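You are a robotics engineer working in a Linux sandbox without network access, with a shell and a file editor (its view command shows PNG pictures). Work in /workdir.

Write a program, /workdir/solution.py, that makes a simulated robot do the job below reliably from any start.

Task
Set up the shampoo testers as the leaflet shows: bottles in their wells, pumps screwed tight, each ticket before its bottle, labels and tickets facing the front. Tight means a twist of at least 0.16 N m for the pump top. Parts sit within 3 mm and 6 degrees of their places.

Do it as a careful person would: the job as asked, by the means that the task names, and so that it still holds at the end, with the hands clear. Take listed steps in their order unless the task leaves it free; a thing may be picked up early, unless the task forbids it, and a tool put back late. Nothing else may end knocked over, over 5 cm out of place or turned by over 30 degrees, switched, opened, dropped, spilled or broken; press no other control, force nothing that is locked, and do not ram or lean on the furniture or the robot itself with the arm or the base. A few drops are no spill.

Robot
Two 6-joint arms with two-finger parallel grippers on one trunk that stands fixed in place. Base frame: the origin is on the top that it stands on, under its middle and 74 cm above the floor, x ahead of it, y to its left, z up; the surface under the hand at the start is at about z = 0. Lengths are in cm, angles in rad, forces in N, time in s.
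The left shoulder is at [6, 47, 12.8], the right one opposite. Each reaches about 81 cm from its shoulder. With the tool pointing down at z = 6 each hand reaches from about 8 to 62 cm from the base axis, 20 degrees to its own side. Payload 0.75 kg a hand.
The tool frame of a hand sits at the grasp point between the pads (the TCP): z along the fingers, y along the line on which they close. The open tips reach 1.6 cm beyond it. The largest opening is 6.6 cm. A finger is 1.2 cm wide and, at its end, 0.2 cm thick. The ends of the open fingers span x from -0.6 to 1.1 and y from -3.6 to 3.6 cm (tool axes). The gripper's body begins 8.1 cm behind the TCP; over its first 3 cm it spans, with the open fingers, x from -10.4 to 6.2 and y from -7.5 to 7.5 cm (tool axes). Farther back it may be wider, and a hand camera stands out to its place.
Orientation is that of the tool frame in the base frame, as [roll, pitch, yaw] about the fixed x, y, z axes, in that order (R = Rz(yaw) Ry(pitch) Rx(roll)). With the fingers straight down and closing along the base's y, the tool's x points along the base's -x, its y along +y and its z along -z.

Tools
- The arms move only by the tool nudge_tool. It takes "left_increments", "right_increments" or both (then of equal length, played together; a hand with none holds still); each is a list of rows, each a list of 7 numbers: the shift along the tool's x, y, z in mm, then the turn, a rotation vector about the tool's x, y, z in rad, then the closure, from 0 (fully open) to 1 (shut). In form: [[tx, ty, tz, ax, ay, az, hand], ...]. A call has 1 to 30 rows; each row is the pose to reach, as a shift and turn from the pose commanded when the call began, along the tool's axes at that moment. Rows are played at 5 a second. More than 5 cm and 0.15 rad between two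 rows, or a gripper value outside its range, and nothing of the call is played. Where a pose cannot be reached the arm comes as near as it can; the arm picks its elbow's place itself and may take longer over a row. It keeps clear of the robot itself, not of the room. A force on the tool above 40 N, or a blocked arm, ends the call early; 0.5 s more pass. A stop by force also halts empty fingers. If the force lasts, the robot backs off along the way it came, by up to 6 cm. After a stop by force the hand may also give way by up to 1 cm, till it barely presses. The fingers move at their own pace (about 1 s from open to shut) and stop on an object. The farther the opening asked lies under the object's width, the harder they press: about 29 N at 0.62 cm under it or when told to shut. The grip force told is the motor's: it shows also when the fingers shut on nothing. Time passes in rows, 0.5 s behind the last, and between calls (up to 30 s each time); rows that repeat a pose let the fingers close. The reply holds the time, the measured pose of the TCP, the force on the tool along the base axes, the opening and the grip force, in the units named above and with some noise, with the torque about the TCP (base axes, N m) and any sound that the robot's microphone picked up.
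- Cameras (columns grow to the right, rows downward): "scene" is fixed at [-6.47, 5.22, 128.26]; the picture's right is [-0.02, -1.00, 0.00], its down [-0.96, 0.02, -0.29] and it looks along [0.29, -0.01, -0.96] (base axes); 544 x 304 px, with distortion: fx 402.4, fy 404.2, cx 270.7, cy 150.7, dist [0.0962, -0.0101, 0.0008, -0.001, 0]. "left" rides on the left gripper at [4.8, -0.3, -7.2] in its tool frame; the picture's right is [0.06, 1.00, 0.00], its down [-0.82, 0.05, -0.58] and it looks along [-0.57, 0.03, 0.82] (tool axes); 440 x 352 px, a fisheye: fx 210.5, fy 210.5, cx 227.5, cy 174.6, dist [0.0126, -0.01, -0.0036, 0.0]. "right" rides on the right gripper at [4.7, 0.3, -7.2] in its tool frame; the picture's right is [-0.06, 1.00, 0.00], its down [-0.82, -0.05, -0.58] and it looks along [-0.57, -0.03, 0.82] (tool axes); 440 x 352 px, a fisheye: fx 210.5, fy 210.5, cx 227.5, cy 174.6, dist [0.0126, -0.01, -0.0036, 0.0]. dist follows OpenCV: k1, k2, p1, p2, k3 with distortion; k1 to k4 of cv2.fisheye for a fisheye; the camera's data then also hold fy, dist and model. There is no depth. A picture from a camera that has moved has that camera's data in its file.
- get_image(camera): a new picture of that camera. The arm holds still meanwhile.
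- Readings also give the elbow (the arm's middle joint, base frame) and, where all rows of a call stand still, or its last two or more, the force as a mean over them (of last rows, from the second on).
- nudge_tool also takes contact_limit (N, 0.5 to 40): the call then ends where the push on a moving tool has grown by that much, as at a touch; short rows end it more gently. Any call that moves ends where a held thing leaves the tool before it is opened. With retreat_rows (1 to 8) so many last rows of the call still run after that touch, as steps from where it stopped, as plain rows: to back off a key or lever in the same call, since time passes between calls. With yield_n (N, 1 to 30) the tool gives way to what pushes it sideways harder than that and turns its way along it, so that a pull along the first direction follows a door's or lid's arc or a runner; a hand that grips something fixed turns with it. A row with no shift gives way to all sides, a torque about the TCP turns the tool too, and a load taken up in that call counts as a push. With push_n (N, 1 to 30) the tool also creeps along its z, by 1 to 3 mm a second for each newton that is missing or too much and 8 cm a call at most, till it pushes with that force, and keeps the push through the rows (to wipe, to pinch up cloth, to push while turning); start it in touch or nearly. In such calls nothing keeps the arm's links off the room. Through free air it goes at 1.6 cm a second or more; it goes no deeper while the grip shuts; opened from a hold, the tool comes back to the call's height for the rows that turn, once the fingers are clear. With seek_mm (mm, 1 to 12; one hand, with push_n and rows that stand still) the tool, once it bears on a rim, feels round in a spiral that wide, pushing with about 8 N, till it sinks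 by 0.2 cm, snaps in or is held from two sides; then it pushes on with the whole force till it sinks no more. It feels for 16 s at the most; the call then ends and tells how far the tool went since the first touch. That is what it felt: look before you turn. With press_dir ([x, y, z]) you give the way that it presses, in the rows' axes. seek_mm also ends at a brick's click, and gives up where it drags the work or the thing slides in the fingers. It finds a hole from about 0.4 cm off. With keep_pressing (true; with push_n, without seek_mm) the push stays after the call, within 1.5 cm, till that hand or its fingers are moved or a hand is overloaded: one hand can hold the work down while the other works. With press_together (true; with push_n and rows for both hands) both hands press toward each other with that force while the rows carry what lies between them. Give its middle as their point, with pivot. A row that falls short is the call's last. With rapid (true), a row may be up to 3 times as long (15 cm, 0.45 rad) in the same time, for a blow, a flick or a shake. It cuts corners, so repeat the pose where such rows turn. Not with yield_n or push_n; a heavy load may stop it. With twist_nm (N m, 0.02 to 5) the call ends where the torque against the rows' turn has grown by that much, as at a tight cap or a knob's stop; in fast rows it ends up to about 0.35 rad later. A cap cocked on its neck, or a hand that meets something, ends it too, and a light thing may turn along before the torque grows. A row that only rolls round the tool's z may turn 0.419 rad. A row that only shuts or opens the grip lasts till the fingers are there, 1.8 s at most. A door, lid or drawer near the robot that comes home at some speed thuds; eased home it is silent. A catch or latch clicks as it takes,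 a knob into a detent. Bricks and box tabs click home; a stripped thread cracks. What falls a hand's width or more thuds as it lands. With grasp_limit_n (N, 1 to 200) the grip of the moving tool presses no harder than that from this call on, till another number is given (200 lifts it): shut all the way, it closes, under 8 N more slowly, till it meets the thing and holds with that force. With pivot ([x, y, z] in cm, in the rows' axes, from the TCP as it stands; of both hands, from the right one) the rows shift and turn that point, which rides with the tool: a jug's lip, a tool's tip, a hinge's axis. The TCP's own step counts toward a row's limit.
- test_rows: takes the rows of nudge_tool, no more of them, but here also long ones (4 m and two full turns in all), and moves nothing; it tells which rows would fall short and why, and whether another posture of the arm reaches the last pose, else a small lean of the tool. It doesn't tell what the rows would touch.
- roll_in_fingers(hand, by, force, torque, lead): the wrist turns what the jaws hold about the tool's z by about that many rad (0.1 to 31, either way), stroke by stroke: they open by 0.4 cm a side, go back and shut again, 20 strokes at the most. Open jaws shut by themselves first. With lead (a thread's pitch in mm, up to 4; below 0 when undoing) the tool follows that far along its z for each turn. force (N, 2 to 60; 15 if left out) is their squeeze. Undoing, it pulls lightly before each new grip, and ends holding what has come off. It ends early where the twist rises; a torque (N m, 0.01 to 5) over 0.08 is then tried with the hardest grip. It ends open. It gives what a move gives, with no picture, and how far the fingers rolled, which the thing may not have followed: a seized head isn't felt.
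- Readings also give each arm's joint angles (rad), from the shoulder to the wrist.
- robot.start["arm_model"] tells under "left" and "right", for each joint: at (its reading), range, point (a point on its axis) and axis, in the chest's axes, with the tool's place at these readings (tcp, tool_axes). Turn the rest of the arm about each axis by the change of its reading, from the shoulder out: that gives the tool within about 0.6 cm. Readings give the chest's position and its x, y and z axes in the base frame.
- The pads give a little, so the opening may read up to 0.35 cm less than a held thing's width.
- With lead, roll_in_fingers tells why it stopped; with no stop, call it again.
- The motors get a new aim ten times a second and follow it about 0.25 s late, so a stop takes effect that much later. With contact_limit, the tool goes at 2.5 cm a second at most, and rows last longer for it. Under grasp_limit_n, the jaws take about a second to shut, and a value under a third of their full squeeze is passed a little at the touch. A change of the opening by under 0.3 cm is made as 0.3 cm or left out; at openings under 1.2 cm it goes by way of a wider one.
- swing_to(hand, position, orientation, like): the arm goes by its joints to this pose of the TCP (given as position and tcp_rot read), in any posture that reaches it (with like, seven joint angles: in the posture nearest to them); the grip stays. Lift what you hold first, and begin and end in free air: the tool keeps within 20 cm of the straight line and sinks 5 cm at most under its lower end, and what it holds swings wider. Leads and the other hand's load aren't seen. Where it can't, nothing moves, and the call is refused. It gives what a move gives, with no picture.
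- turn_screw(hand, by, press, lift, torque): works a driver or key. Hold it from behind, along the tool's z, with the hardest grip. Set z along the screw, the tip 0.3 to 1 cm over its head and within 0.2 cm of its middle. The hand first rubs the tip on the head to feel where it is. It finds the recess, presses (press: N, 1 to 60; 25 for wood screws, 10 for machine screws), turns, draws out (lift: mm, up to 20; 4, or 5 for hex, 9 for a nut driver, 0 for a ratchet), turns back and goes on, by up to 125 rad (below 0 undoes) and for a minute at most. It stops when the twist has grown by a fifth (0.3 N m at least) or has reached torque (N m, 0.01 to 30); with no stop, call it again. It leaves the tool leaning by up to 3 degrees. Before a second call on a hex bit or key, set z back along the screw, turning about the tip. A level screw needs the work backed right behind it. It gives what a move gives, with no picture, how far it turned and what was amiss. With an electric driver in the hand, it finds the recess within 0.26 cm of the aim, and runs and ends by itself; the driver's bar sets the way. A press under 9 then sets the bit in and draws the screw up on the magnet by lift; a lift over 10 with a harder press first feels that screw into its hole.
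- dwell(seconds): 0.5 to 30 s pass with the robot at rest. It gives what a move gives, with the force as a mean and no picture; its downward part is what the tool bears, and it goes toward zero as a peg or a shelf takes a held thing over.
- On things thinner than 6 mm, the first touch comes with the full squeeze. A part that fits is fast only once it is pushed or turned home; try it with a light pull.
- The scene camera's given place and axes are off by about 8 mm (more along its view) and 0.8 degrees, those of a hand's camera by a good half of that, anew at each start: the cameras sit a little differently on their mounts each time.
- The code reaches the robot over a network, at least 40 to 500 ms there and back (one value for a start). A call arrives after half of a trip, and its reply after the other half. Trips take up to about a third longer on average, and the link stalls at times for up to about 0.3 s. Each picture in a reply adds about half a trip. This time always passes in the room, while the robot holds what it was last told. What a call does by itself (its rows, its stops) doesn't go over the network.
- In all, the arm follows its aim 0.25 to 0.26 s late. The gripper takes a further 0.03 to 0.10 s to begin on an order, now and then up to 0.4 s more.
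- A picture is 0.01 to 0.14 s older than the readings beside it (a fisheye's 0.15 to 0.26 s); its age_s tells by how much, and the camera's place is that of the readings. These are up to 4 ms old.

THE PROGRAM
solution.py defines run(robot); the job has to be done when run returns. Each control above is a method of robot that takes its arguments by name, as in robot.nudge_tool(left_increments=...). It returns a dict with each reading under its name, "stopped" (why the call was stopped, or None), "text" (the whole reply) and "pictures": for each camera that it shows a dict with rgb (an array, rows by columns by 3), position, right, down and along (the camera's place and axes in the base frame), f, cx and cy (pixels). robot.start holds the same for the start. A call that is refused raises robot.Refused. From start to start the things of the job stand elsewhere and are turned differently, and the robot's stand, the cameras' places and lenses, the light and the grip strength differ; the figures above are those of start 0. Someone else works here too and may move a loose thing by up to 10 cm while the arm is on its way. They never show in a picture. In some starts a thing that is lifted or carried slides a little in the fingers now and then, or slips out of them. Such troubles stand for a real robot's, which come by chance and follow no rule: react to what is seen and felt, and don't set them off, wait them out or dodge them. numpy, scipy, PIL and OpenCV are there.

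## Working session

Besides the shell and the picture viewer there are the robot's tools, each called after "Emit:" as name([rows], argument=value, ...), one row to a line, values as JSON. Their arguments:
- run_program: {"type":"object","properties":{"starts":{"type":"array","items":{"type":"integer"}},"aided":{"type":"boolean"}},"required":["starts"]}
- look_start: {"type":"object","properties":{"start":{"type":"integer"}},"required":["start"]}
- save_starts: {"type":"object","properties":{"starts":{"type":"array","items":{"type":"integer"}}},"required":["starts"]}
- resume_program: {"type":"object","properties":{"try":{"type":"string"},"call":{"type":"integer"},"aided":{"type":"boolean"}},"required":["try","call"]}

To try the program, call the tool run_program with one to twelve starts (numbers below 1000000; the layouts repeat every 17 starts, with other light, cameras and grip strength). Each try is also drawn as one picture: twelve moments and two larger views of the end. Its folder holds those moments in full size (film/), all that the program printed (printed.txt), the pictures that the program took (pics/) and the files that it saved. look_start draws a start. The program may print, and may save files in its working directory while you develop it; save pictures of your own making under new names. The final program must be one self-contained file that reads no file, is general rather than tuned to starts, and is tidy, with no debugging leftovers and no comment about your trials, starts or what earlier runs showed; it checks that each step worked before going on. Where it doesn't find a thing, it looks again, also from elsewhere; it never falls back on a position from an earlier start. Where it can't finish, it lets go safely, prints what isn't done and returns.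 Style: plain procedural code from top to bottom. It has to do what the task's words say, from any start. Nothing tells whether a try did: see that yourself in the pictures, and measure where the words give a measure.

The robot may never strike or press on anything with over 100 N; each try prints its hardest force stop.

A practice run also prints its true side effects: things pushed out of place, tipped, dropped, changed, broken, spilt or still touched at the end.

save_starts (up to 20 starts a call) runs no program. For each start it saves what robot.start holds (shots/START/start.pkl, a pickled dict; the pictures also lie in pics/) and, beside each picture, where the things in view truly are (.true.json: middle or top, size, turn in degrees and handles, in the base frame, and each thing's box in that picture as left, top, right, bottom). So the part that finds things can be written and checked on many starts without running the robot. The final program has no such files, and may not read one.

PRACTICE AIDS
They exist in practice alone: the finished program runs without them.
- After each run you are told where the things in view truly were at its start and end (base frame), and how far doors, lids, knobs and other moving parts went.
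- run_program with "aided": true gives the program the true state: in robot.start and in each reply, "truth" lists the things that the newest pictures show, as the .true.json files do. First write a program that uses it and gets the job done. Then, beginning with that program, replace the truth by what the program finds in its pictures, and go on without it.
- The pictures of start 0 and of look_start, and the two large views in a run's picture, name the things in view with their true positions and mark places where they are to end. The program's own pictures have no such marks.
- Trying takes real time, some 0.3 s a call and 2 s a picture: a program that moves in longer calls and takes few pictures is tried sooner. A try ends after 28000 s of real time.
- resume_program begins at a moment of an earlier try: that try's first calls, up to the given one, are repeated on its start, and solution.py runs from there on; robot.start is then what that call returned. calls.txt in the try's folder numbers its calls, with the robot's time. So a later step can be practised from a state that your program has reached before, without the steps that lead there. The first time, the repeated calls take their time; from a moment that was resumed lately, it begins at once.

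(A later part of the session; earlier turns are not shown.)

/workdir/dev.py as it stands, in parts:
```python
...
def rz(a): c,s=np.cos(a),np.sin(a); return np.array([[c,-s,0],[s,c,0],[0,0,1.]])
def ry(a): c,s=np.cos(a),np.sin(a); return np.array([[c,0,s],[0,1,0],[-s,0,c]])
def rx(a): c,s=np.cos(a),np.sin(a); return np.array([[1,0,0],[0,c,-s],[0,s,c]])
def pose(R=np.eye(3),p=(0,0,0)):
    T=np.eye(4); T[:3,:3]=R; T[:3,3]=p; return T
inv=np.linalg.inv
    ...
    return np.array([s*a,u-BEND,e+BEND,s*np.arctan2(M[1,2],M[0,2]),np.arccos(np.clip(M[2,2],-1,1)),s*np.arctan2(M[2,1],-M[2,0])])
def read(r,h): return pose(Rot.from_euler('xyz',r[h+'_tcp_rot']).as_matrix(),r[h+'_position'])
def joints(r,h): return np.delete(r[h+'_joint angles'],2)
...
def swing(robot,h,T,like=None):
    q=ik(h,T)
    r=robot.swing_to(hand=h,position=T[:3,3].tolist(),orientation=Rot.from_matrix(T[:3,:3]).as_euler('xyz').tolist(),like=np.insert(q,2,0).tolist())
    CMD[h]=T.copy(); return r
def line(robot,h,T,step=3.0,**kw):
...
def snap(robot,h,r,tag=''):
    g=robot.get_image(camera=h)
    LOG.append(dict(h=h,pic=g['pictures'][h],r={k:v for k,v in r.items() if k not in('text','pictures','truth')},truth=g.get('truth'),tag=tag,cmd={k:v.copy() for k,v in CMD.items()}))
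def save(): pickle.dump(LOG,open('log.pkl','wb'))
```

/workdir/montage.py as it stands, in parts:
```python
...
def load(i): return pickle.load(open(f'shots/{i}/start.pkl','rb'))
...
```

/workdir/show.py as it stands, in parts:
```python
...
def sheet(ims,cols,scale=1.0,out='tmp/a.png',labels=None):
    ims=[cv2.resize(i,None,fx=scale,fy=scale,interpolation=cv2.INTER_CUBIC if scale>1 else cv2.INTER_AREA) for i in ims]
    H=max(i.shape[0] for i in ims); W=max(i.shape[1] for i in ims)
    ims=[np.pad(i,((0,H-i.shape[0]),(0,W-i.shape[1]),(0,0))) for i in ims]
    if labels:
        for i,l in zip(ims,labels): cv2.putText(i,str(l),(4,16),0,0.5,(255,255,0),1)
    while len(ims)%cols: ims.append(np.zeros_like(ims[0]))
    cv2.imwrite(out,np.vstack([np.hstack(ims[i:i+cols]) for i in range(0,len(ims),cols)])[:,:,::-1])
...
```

View /workdir/tmp/b.png

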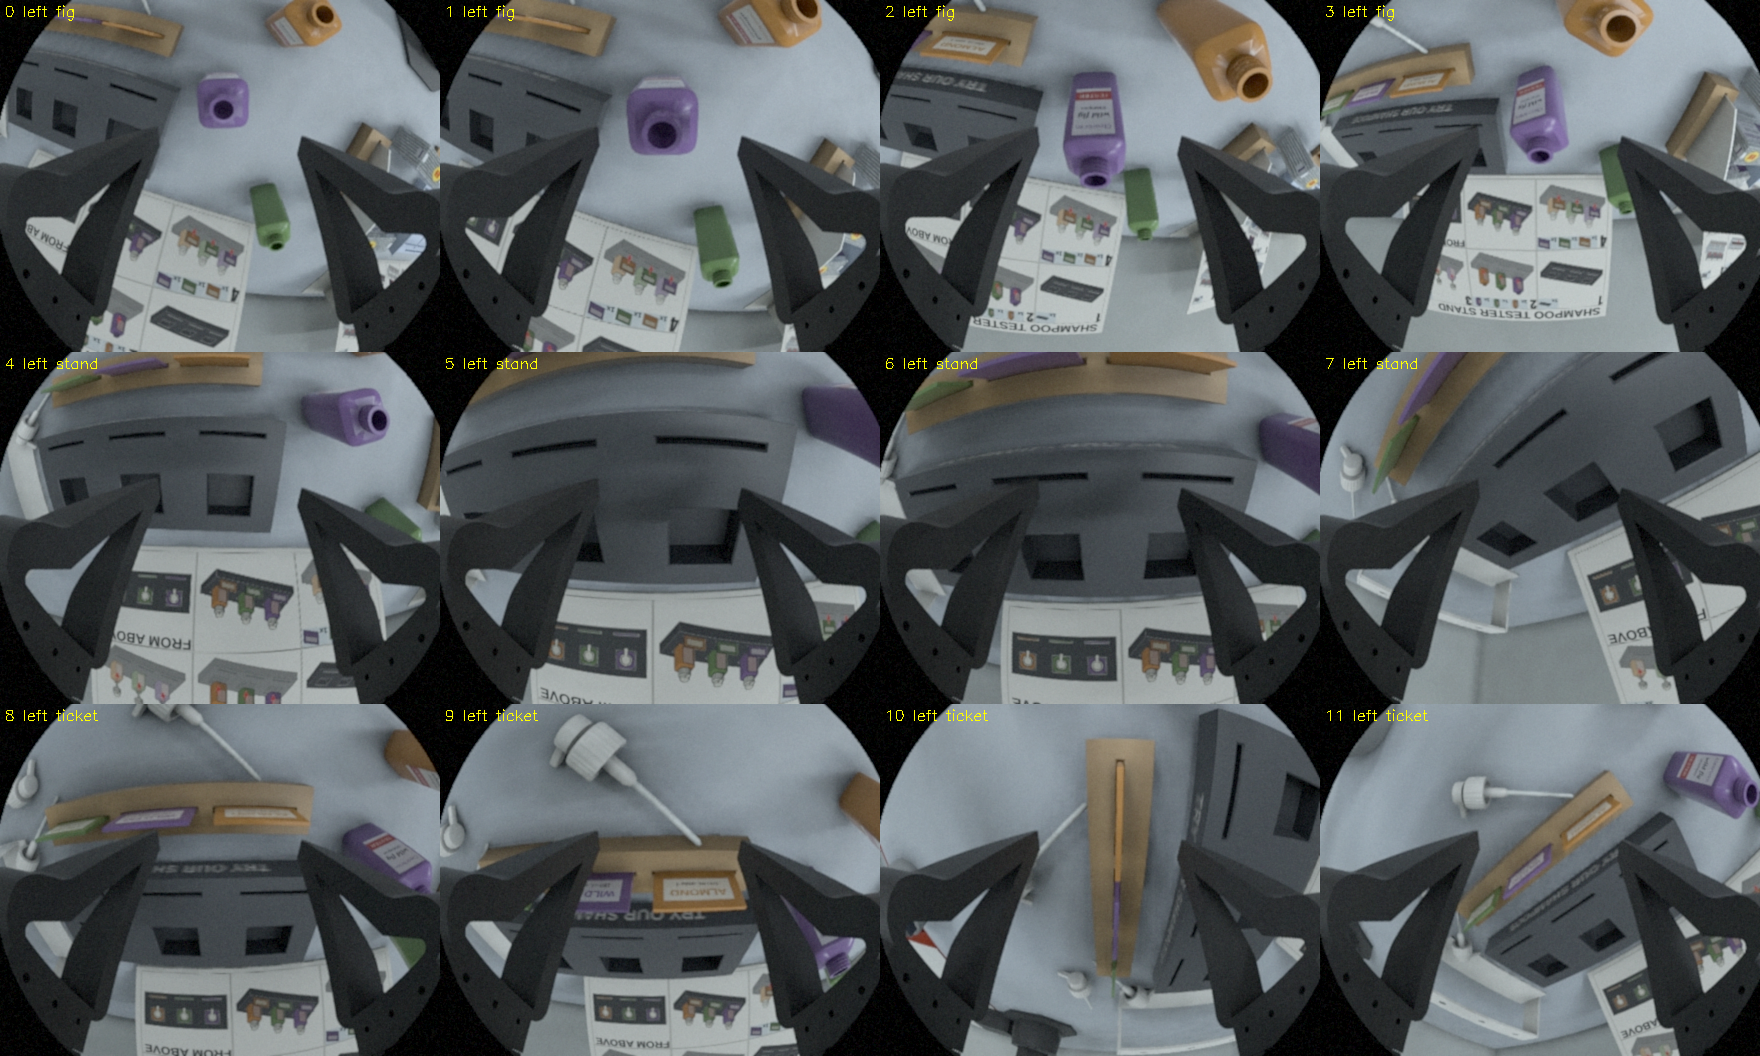

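View /workdir/tmp/a.png

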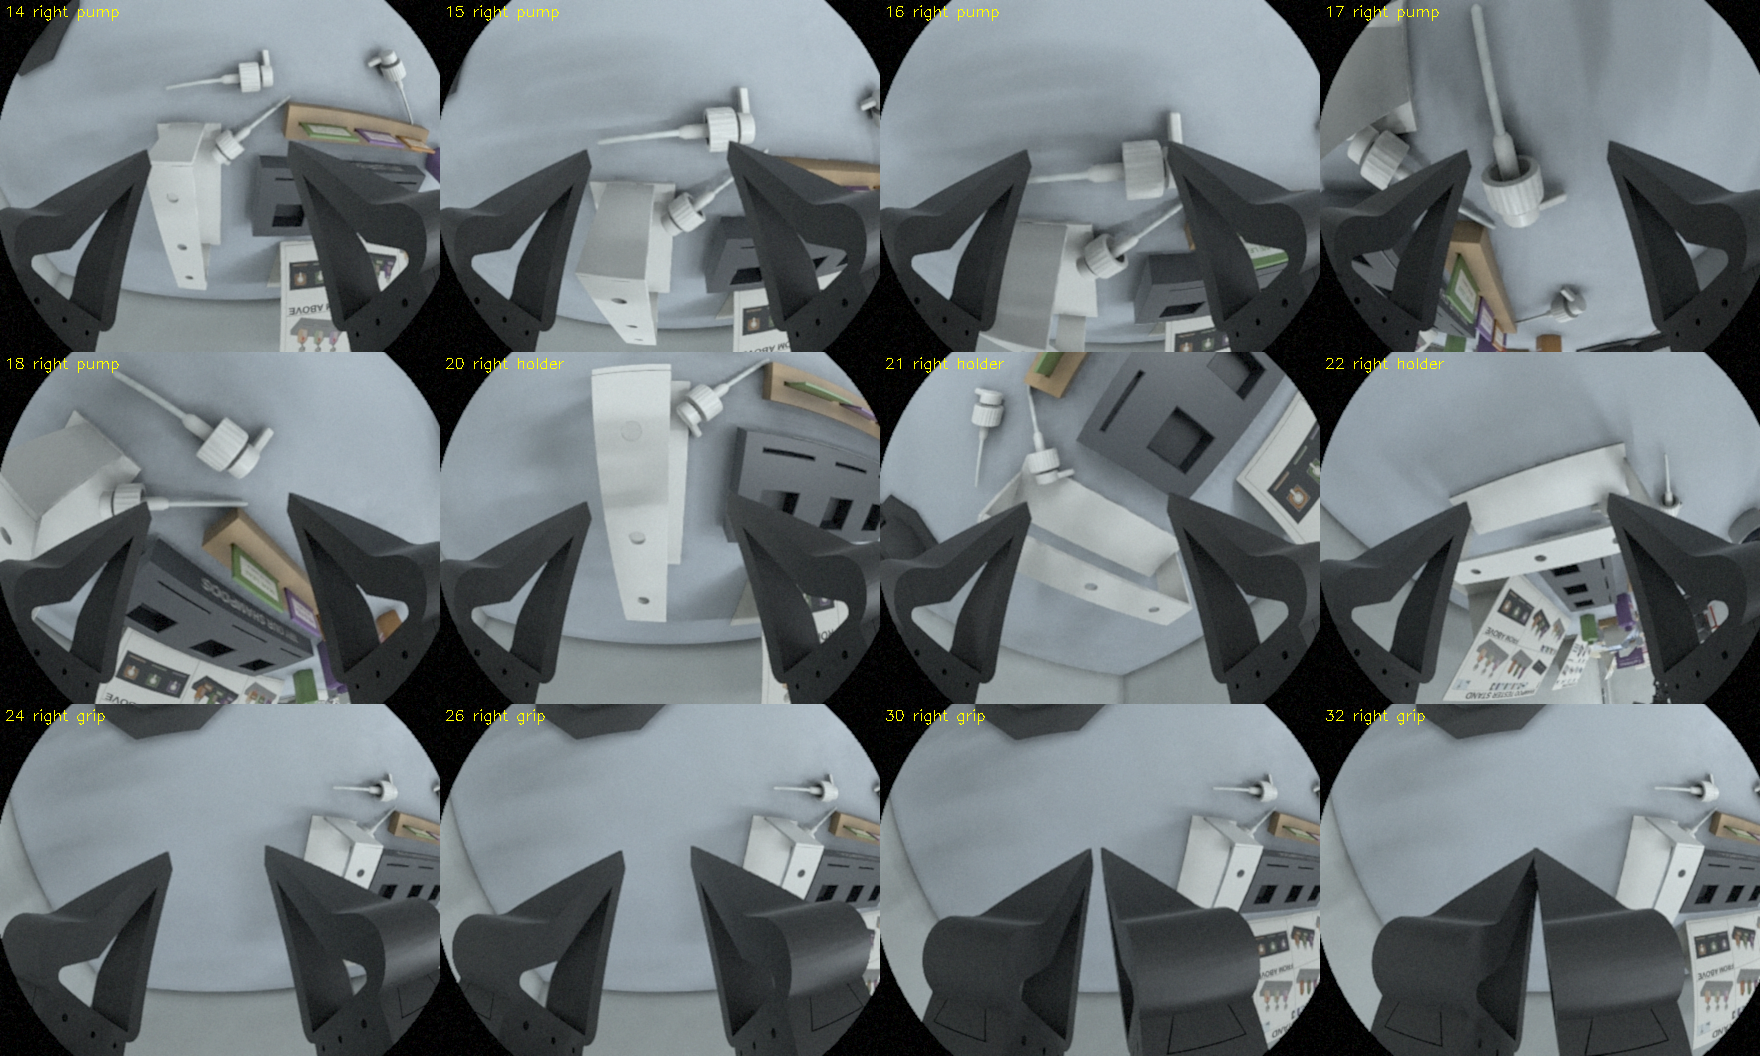

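```bash
cd /workdir && cat > solution.py <<'EOF'
import sys; sys.path.insert(0,'/workdir')
from dev import *
def T(p,yaw=0,pitch=0,roll=0): return pose(rz(np.radians(yaw))@ry(np.pi-np.radians(pitch))@rz(np.radians(roll)),p)
def run(robot):
    r=swing(robot,'right',T([25,-30,24]))
    r=swing(robot,'left',T([30,14,17]))
    def see(h,X,tag):
        r=line(robot,h,X); r=robot.dwell(seconds=0.5); snap(robot,h,r,tag); return r
    see('right',T([28,-7,24],70,70),'hand')
    for g in (0,1):
        GRIP['left']=g
        for yaw in (-10,-55,-100,-145,-190)[::1 if g==0 else -1]:
            r=line(robot,'left',T([30,14,17],yaw)); r=robot.dwell(seconds=1); snap(robot,'right',r,f'g{g} y{yaw}')
    save()
EOF
```

```text
(no output)
```

Emit:
run_program(starts=[0])

```text
start 0: the program ran to its end; ended at 46 s after 35 calls; force stops 0; side effects: none; picture: runs/007_start0/film.png
truly, at the start (base frame, cm): tester stand middle [40.1, -0.7, 1.7], turned -93.0 degrees; wild fig tester middle [33.3, 19.0, 5.3], turned -68.0 degrees; wild fig ticket middle [28.6, 0.0, 3.1], turned -93.0 degrees; olive leaf tester middle [46.2, 30.6, 5.3], turned -146.0 degrees; olive leaf ticket middle [28.2, -7.5, 3.1], turned -93.0 degrees; almond tester middle [23.0, 23.1, 5.3], turned 61.0 degrees; almond ticket middle [29.1, 7.4, 3.1], turned -93.0 degrees; pump top middle [23.0, 3.6, 1.3], turned -50.0 degrees; pump top middle [22.6, -19.7, 1.3], turned -175.0 degrees; pump top middle [29.2, -15.6, 0.8], turned 51.0 degrees; ticket rest middle [28.6, 0.0, 1.1], turned -93.0 degrees; pump holder middle [39.7, -24.2, 4.9], turned -93.0 degrees; leaflet middle [61.2, 10.6, 13.3], turned -92.0 degrees; lane divider middle [36.5, 42.0, 5.9], turned 0.0 degrees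; divider rest middle [36.5, 42.0, 1.5], turned 0.0 degrees
truly, at the end (base frame, cm): tester stand middle [40.1, -0.7, 1.7], turned -93.0 degrees; wild fig tester middle [33.3, 19.0, 5.3], turned -68.0 degrees; wild fig ticket middle [28.6, 0.0, 3.1], turned -93.0 degrees; olive leaf tester middle [46.2, 30.6, 5.3], turned -146.0 degrees; olive leaf ticket middle [28.2, -7.5, 3.1], turned -93.0 degrees; almond tester middle [23.0, 23.1, 5.3], turned 61.0 degrees; almond ticket middle [29.1, 7.4, 3.1], turned -93.0 degrees; pump top middle [23.0, 3.6, 1.3], turned -50.0 degrees; pump top middle [22.6, -19.7, 1.3], turned -175.0 degrees; pump top middle [29.2, -15.6, 0.8], turned 51.0 degrees; ticket rest middle [28.6, 0.0, 1.1], turned -93.0 degrees; pump holder middle [39.7, -24.2, 4.9], turned -93.0 degrees; lane divider middle [36.5, 42.0, 5.9], turned 0.0 degrees; leaflet middle [61.2, 10.6, 13.3], turned -92.0 degrees; divider rest middle [36.5, 42.0, 1.5], turned 0.0 degrees; new bud box middle [28.0, 53.2, 3.8], turned 86.0 degrees
```

```bash
cd /workdir && cat >> dev.py <<'EOF'
def campose(p): return pose(np.array([p['right'],p['down'],p['along']]).T,p['position'])
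def proj(p,X):
    """camera-frame points -> pixels"""
    x,y,z=X[...,0],X[...,1],X[...,2]; k=p['dist']
    if p['model']=='fisheye':
        r=np.hypot(x,y)+1e-9; t=np.arctan2(r,z); t2=t*t
        s=t*(1+t2*(k[0]+t2*(k[1]+t2*(k[2]+t2*k[3]))))/r; u,v=x*s,y*s
    else:
        a,b=x/z,y/z; r2=a*a+b*b; s=1+r2*(k[0]+r2*(k[1]+r2*k[4]))
        u=a*s+2*k[2]*a*b+k[3]*(r2+2*a*a); v=b*s+k[2]*(r2+2*b*b)+2*k[3]*a*b
    return np.stack([p['cx']+p['f']*u,p['cy']+p['fy']*v],-1)
def xf(T,X): return np.asarray(X,float)@T[:3,:3].T+T[:3,3]
def view(p,T,xr,yr,ppc,C=None):
    """picture of the plane z=0 of frame T"""
    C=campose(p) if C is None else C
    gx,gy=np.meshgrid(np.arange(xr[0],xr[1],1/ppc),np.arange(yr[0],yr[1],1/ppc))
    uv=proj(p,xf(inv(C)@T,np.stack([gx,gy,0*gx],-1))).astype(np.float32)
    return cv2.remap(p['rgb'],uv[...,0],uv[...,1],cv2.INTER_CUBIC)
def grid(im,xr,yr,ppc,step=2):
    im=im.copy(); o=im.copy()
    for x in np.arange(np.ceil(xr[0]/step)*step,xr[1],step):
        u=int(round((x-xr[0])*ppc)); cv2.line(o,(u,0),(u,im.shape[0]),(255,255,0),1); cv2.putText(im,f'{x:g}',(u+2,im.shape[0]-4),0,0.35,(255,0,0),1)
    for y in np.arange(np.ceil(yr[0]/step)*step,yr[1],step):
        v=int(round((y-yr[0])*ppc)); cv2.line(o,(0,v),(im.shape[1],v),(255,255,0),1); cv2.putText(im,f'{y:g}',(2,v-2),0,0.35,(255,0,0),1)
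    return cv2.addWeighted(im,0.75,o,0.25,0)
EOF
python3 -c "
from dev import *; from show import *
L=pickle.load(open('runs/007_start0/log.pkl','rb'))
ims=[];lab=[]
for i in (1,3,5,6,8,10):
    e=L[i]; T=read(e['r'],'left'); C=campose(e['pic']); c=xf(inv(T),C[:3,3])
    if abs(c[0])>abs(c[1]): F=T@pose(np.array([[0,1,0],[0,0,1],[1,0,0]]).T)
    else: F=T@pose(np.array([[1,0,0],[0,0,1],[0,-1,0]]).T)
    xr,yr=(-14,14),(-22,4)
    ims.append(grid(gam(view(e['pic'],F,xr,yr,20),0.5),xr,yr,20)); lab.append(e['tag']+' cam '+str(c.round(1)))
sheet(ims,3,1,labels=lab)
"
```

```text
(no output)
```

View /workdir/tmp/a.png

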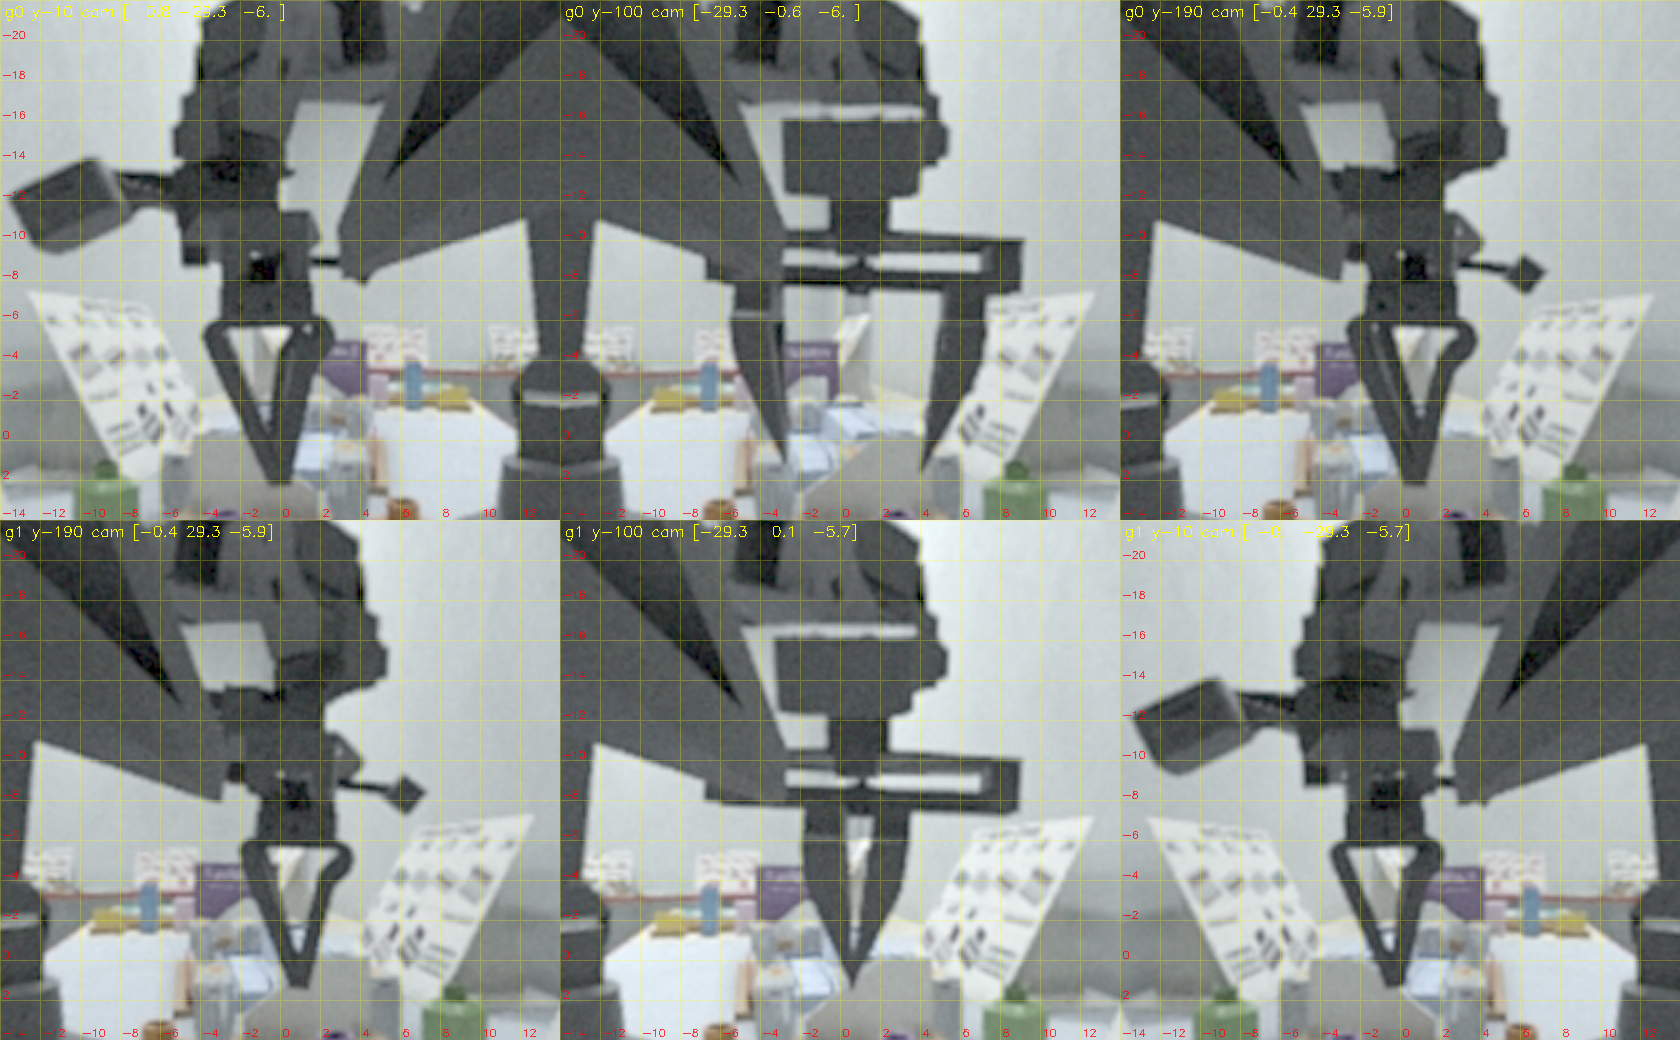

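```bash
cd /workdir
python3 -c "
from dev import *; from show import *
L=pickle.load(open('runs/006_start0/log.pkl','rb'))
ims=[]
def crop(i,c,w,h,s): 
    im=L[i]['pic']['rgb'][max(0,c[1]-h//2):c[1]+h//2,max(0,c[0]-w//2):c[0]+w//2]; return cv2.resize(gam(im,0.8),None,fx=s,fy=s,interpolation=cv2.INTER_CUBIC)
sheet([crop(2,(215,130),130,130,4),crop(2,(345,65),130,130,4),crop(1,(222,115),130,130,4),crop(9,(190,75),174,174,3),crop(17,(190,140),174,174,3),crop(18,(195,75),174,174,3)],3,1)
"
```

```text
(no output)
```

View /workdir/tmp/a.png

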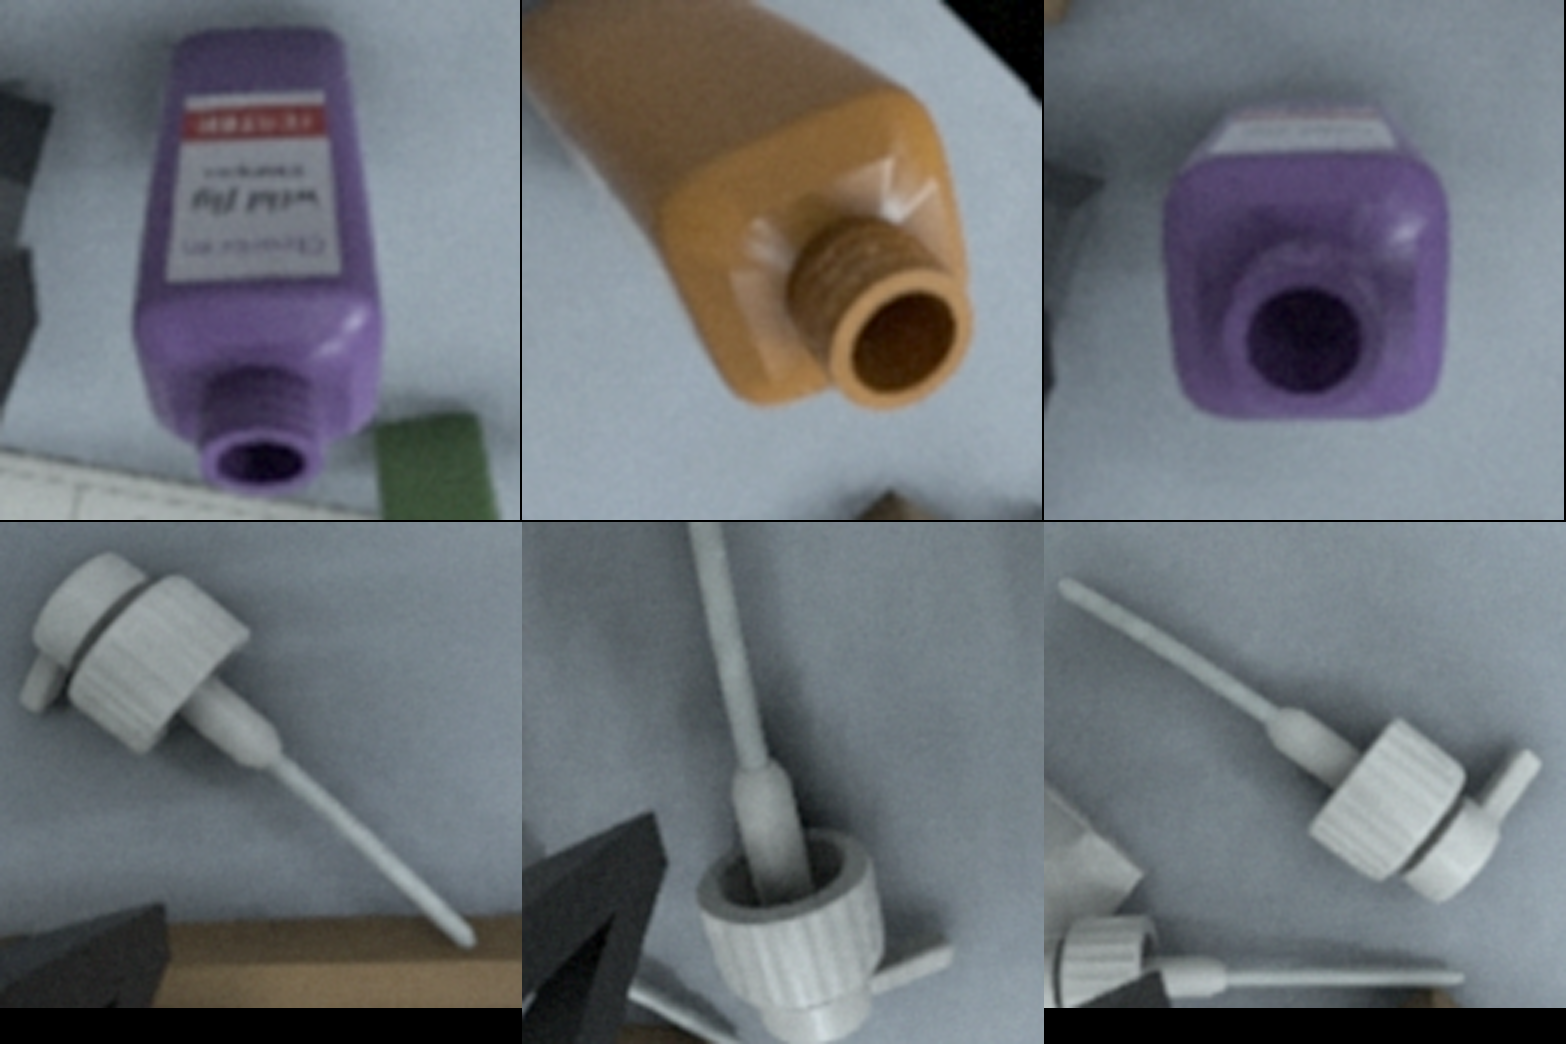

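```bash
cd /workdir && python3 -c "
from dev import *; from show import *
L=pickle.load(open('runs/006_start0/log.pkl','rb'))
ims=[]
d=np.radians
def add(i,F,xr,yr,ppc,st): ims.append(grid(gam(view(L[i]['pic'],F,xr,yr,ppc),0.6),xr,yr,ppc,st))
flip=np.diag([1,-1,-1.])
add(4,pose(rz(d(-93))@flip,[40.1,-0.7,3.4]),(-17,17),(-9,9),24,1)
add(18,pose(rz(d(-85))@flip,[22.6,-19.7,1.55]),(-8.5,8.5),(-4.5,4.5),48,1)
add(2,pose(rz(d(-68))@rx(d(-90)),[33.3,19,0]),(-11,11),(-12,0.5),36,1)
add(9,pose(rz(d(-93))@rx(d(-90)),[29.1,7.4,0]),(-8.5,8.5),(-7,2),48,1)
sheet(ims,2,1)
"
```

```text
(no output)
```

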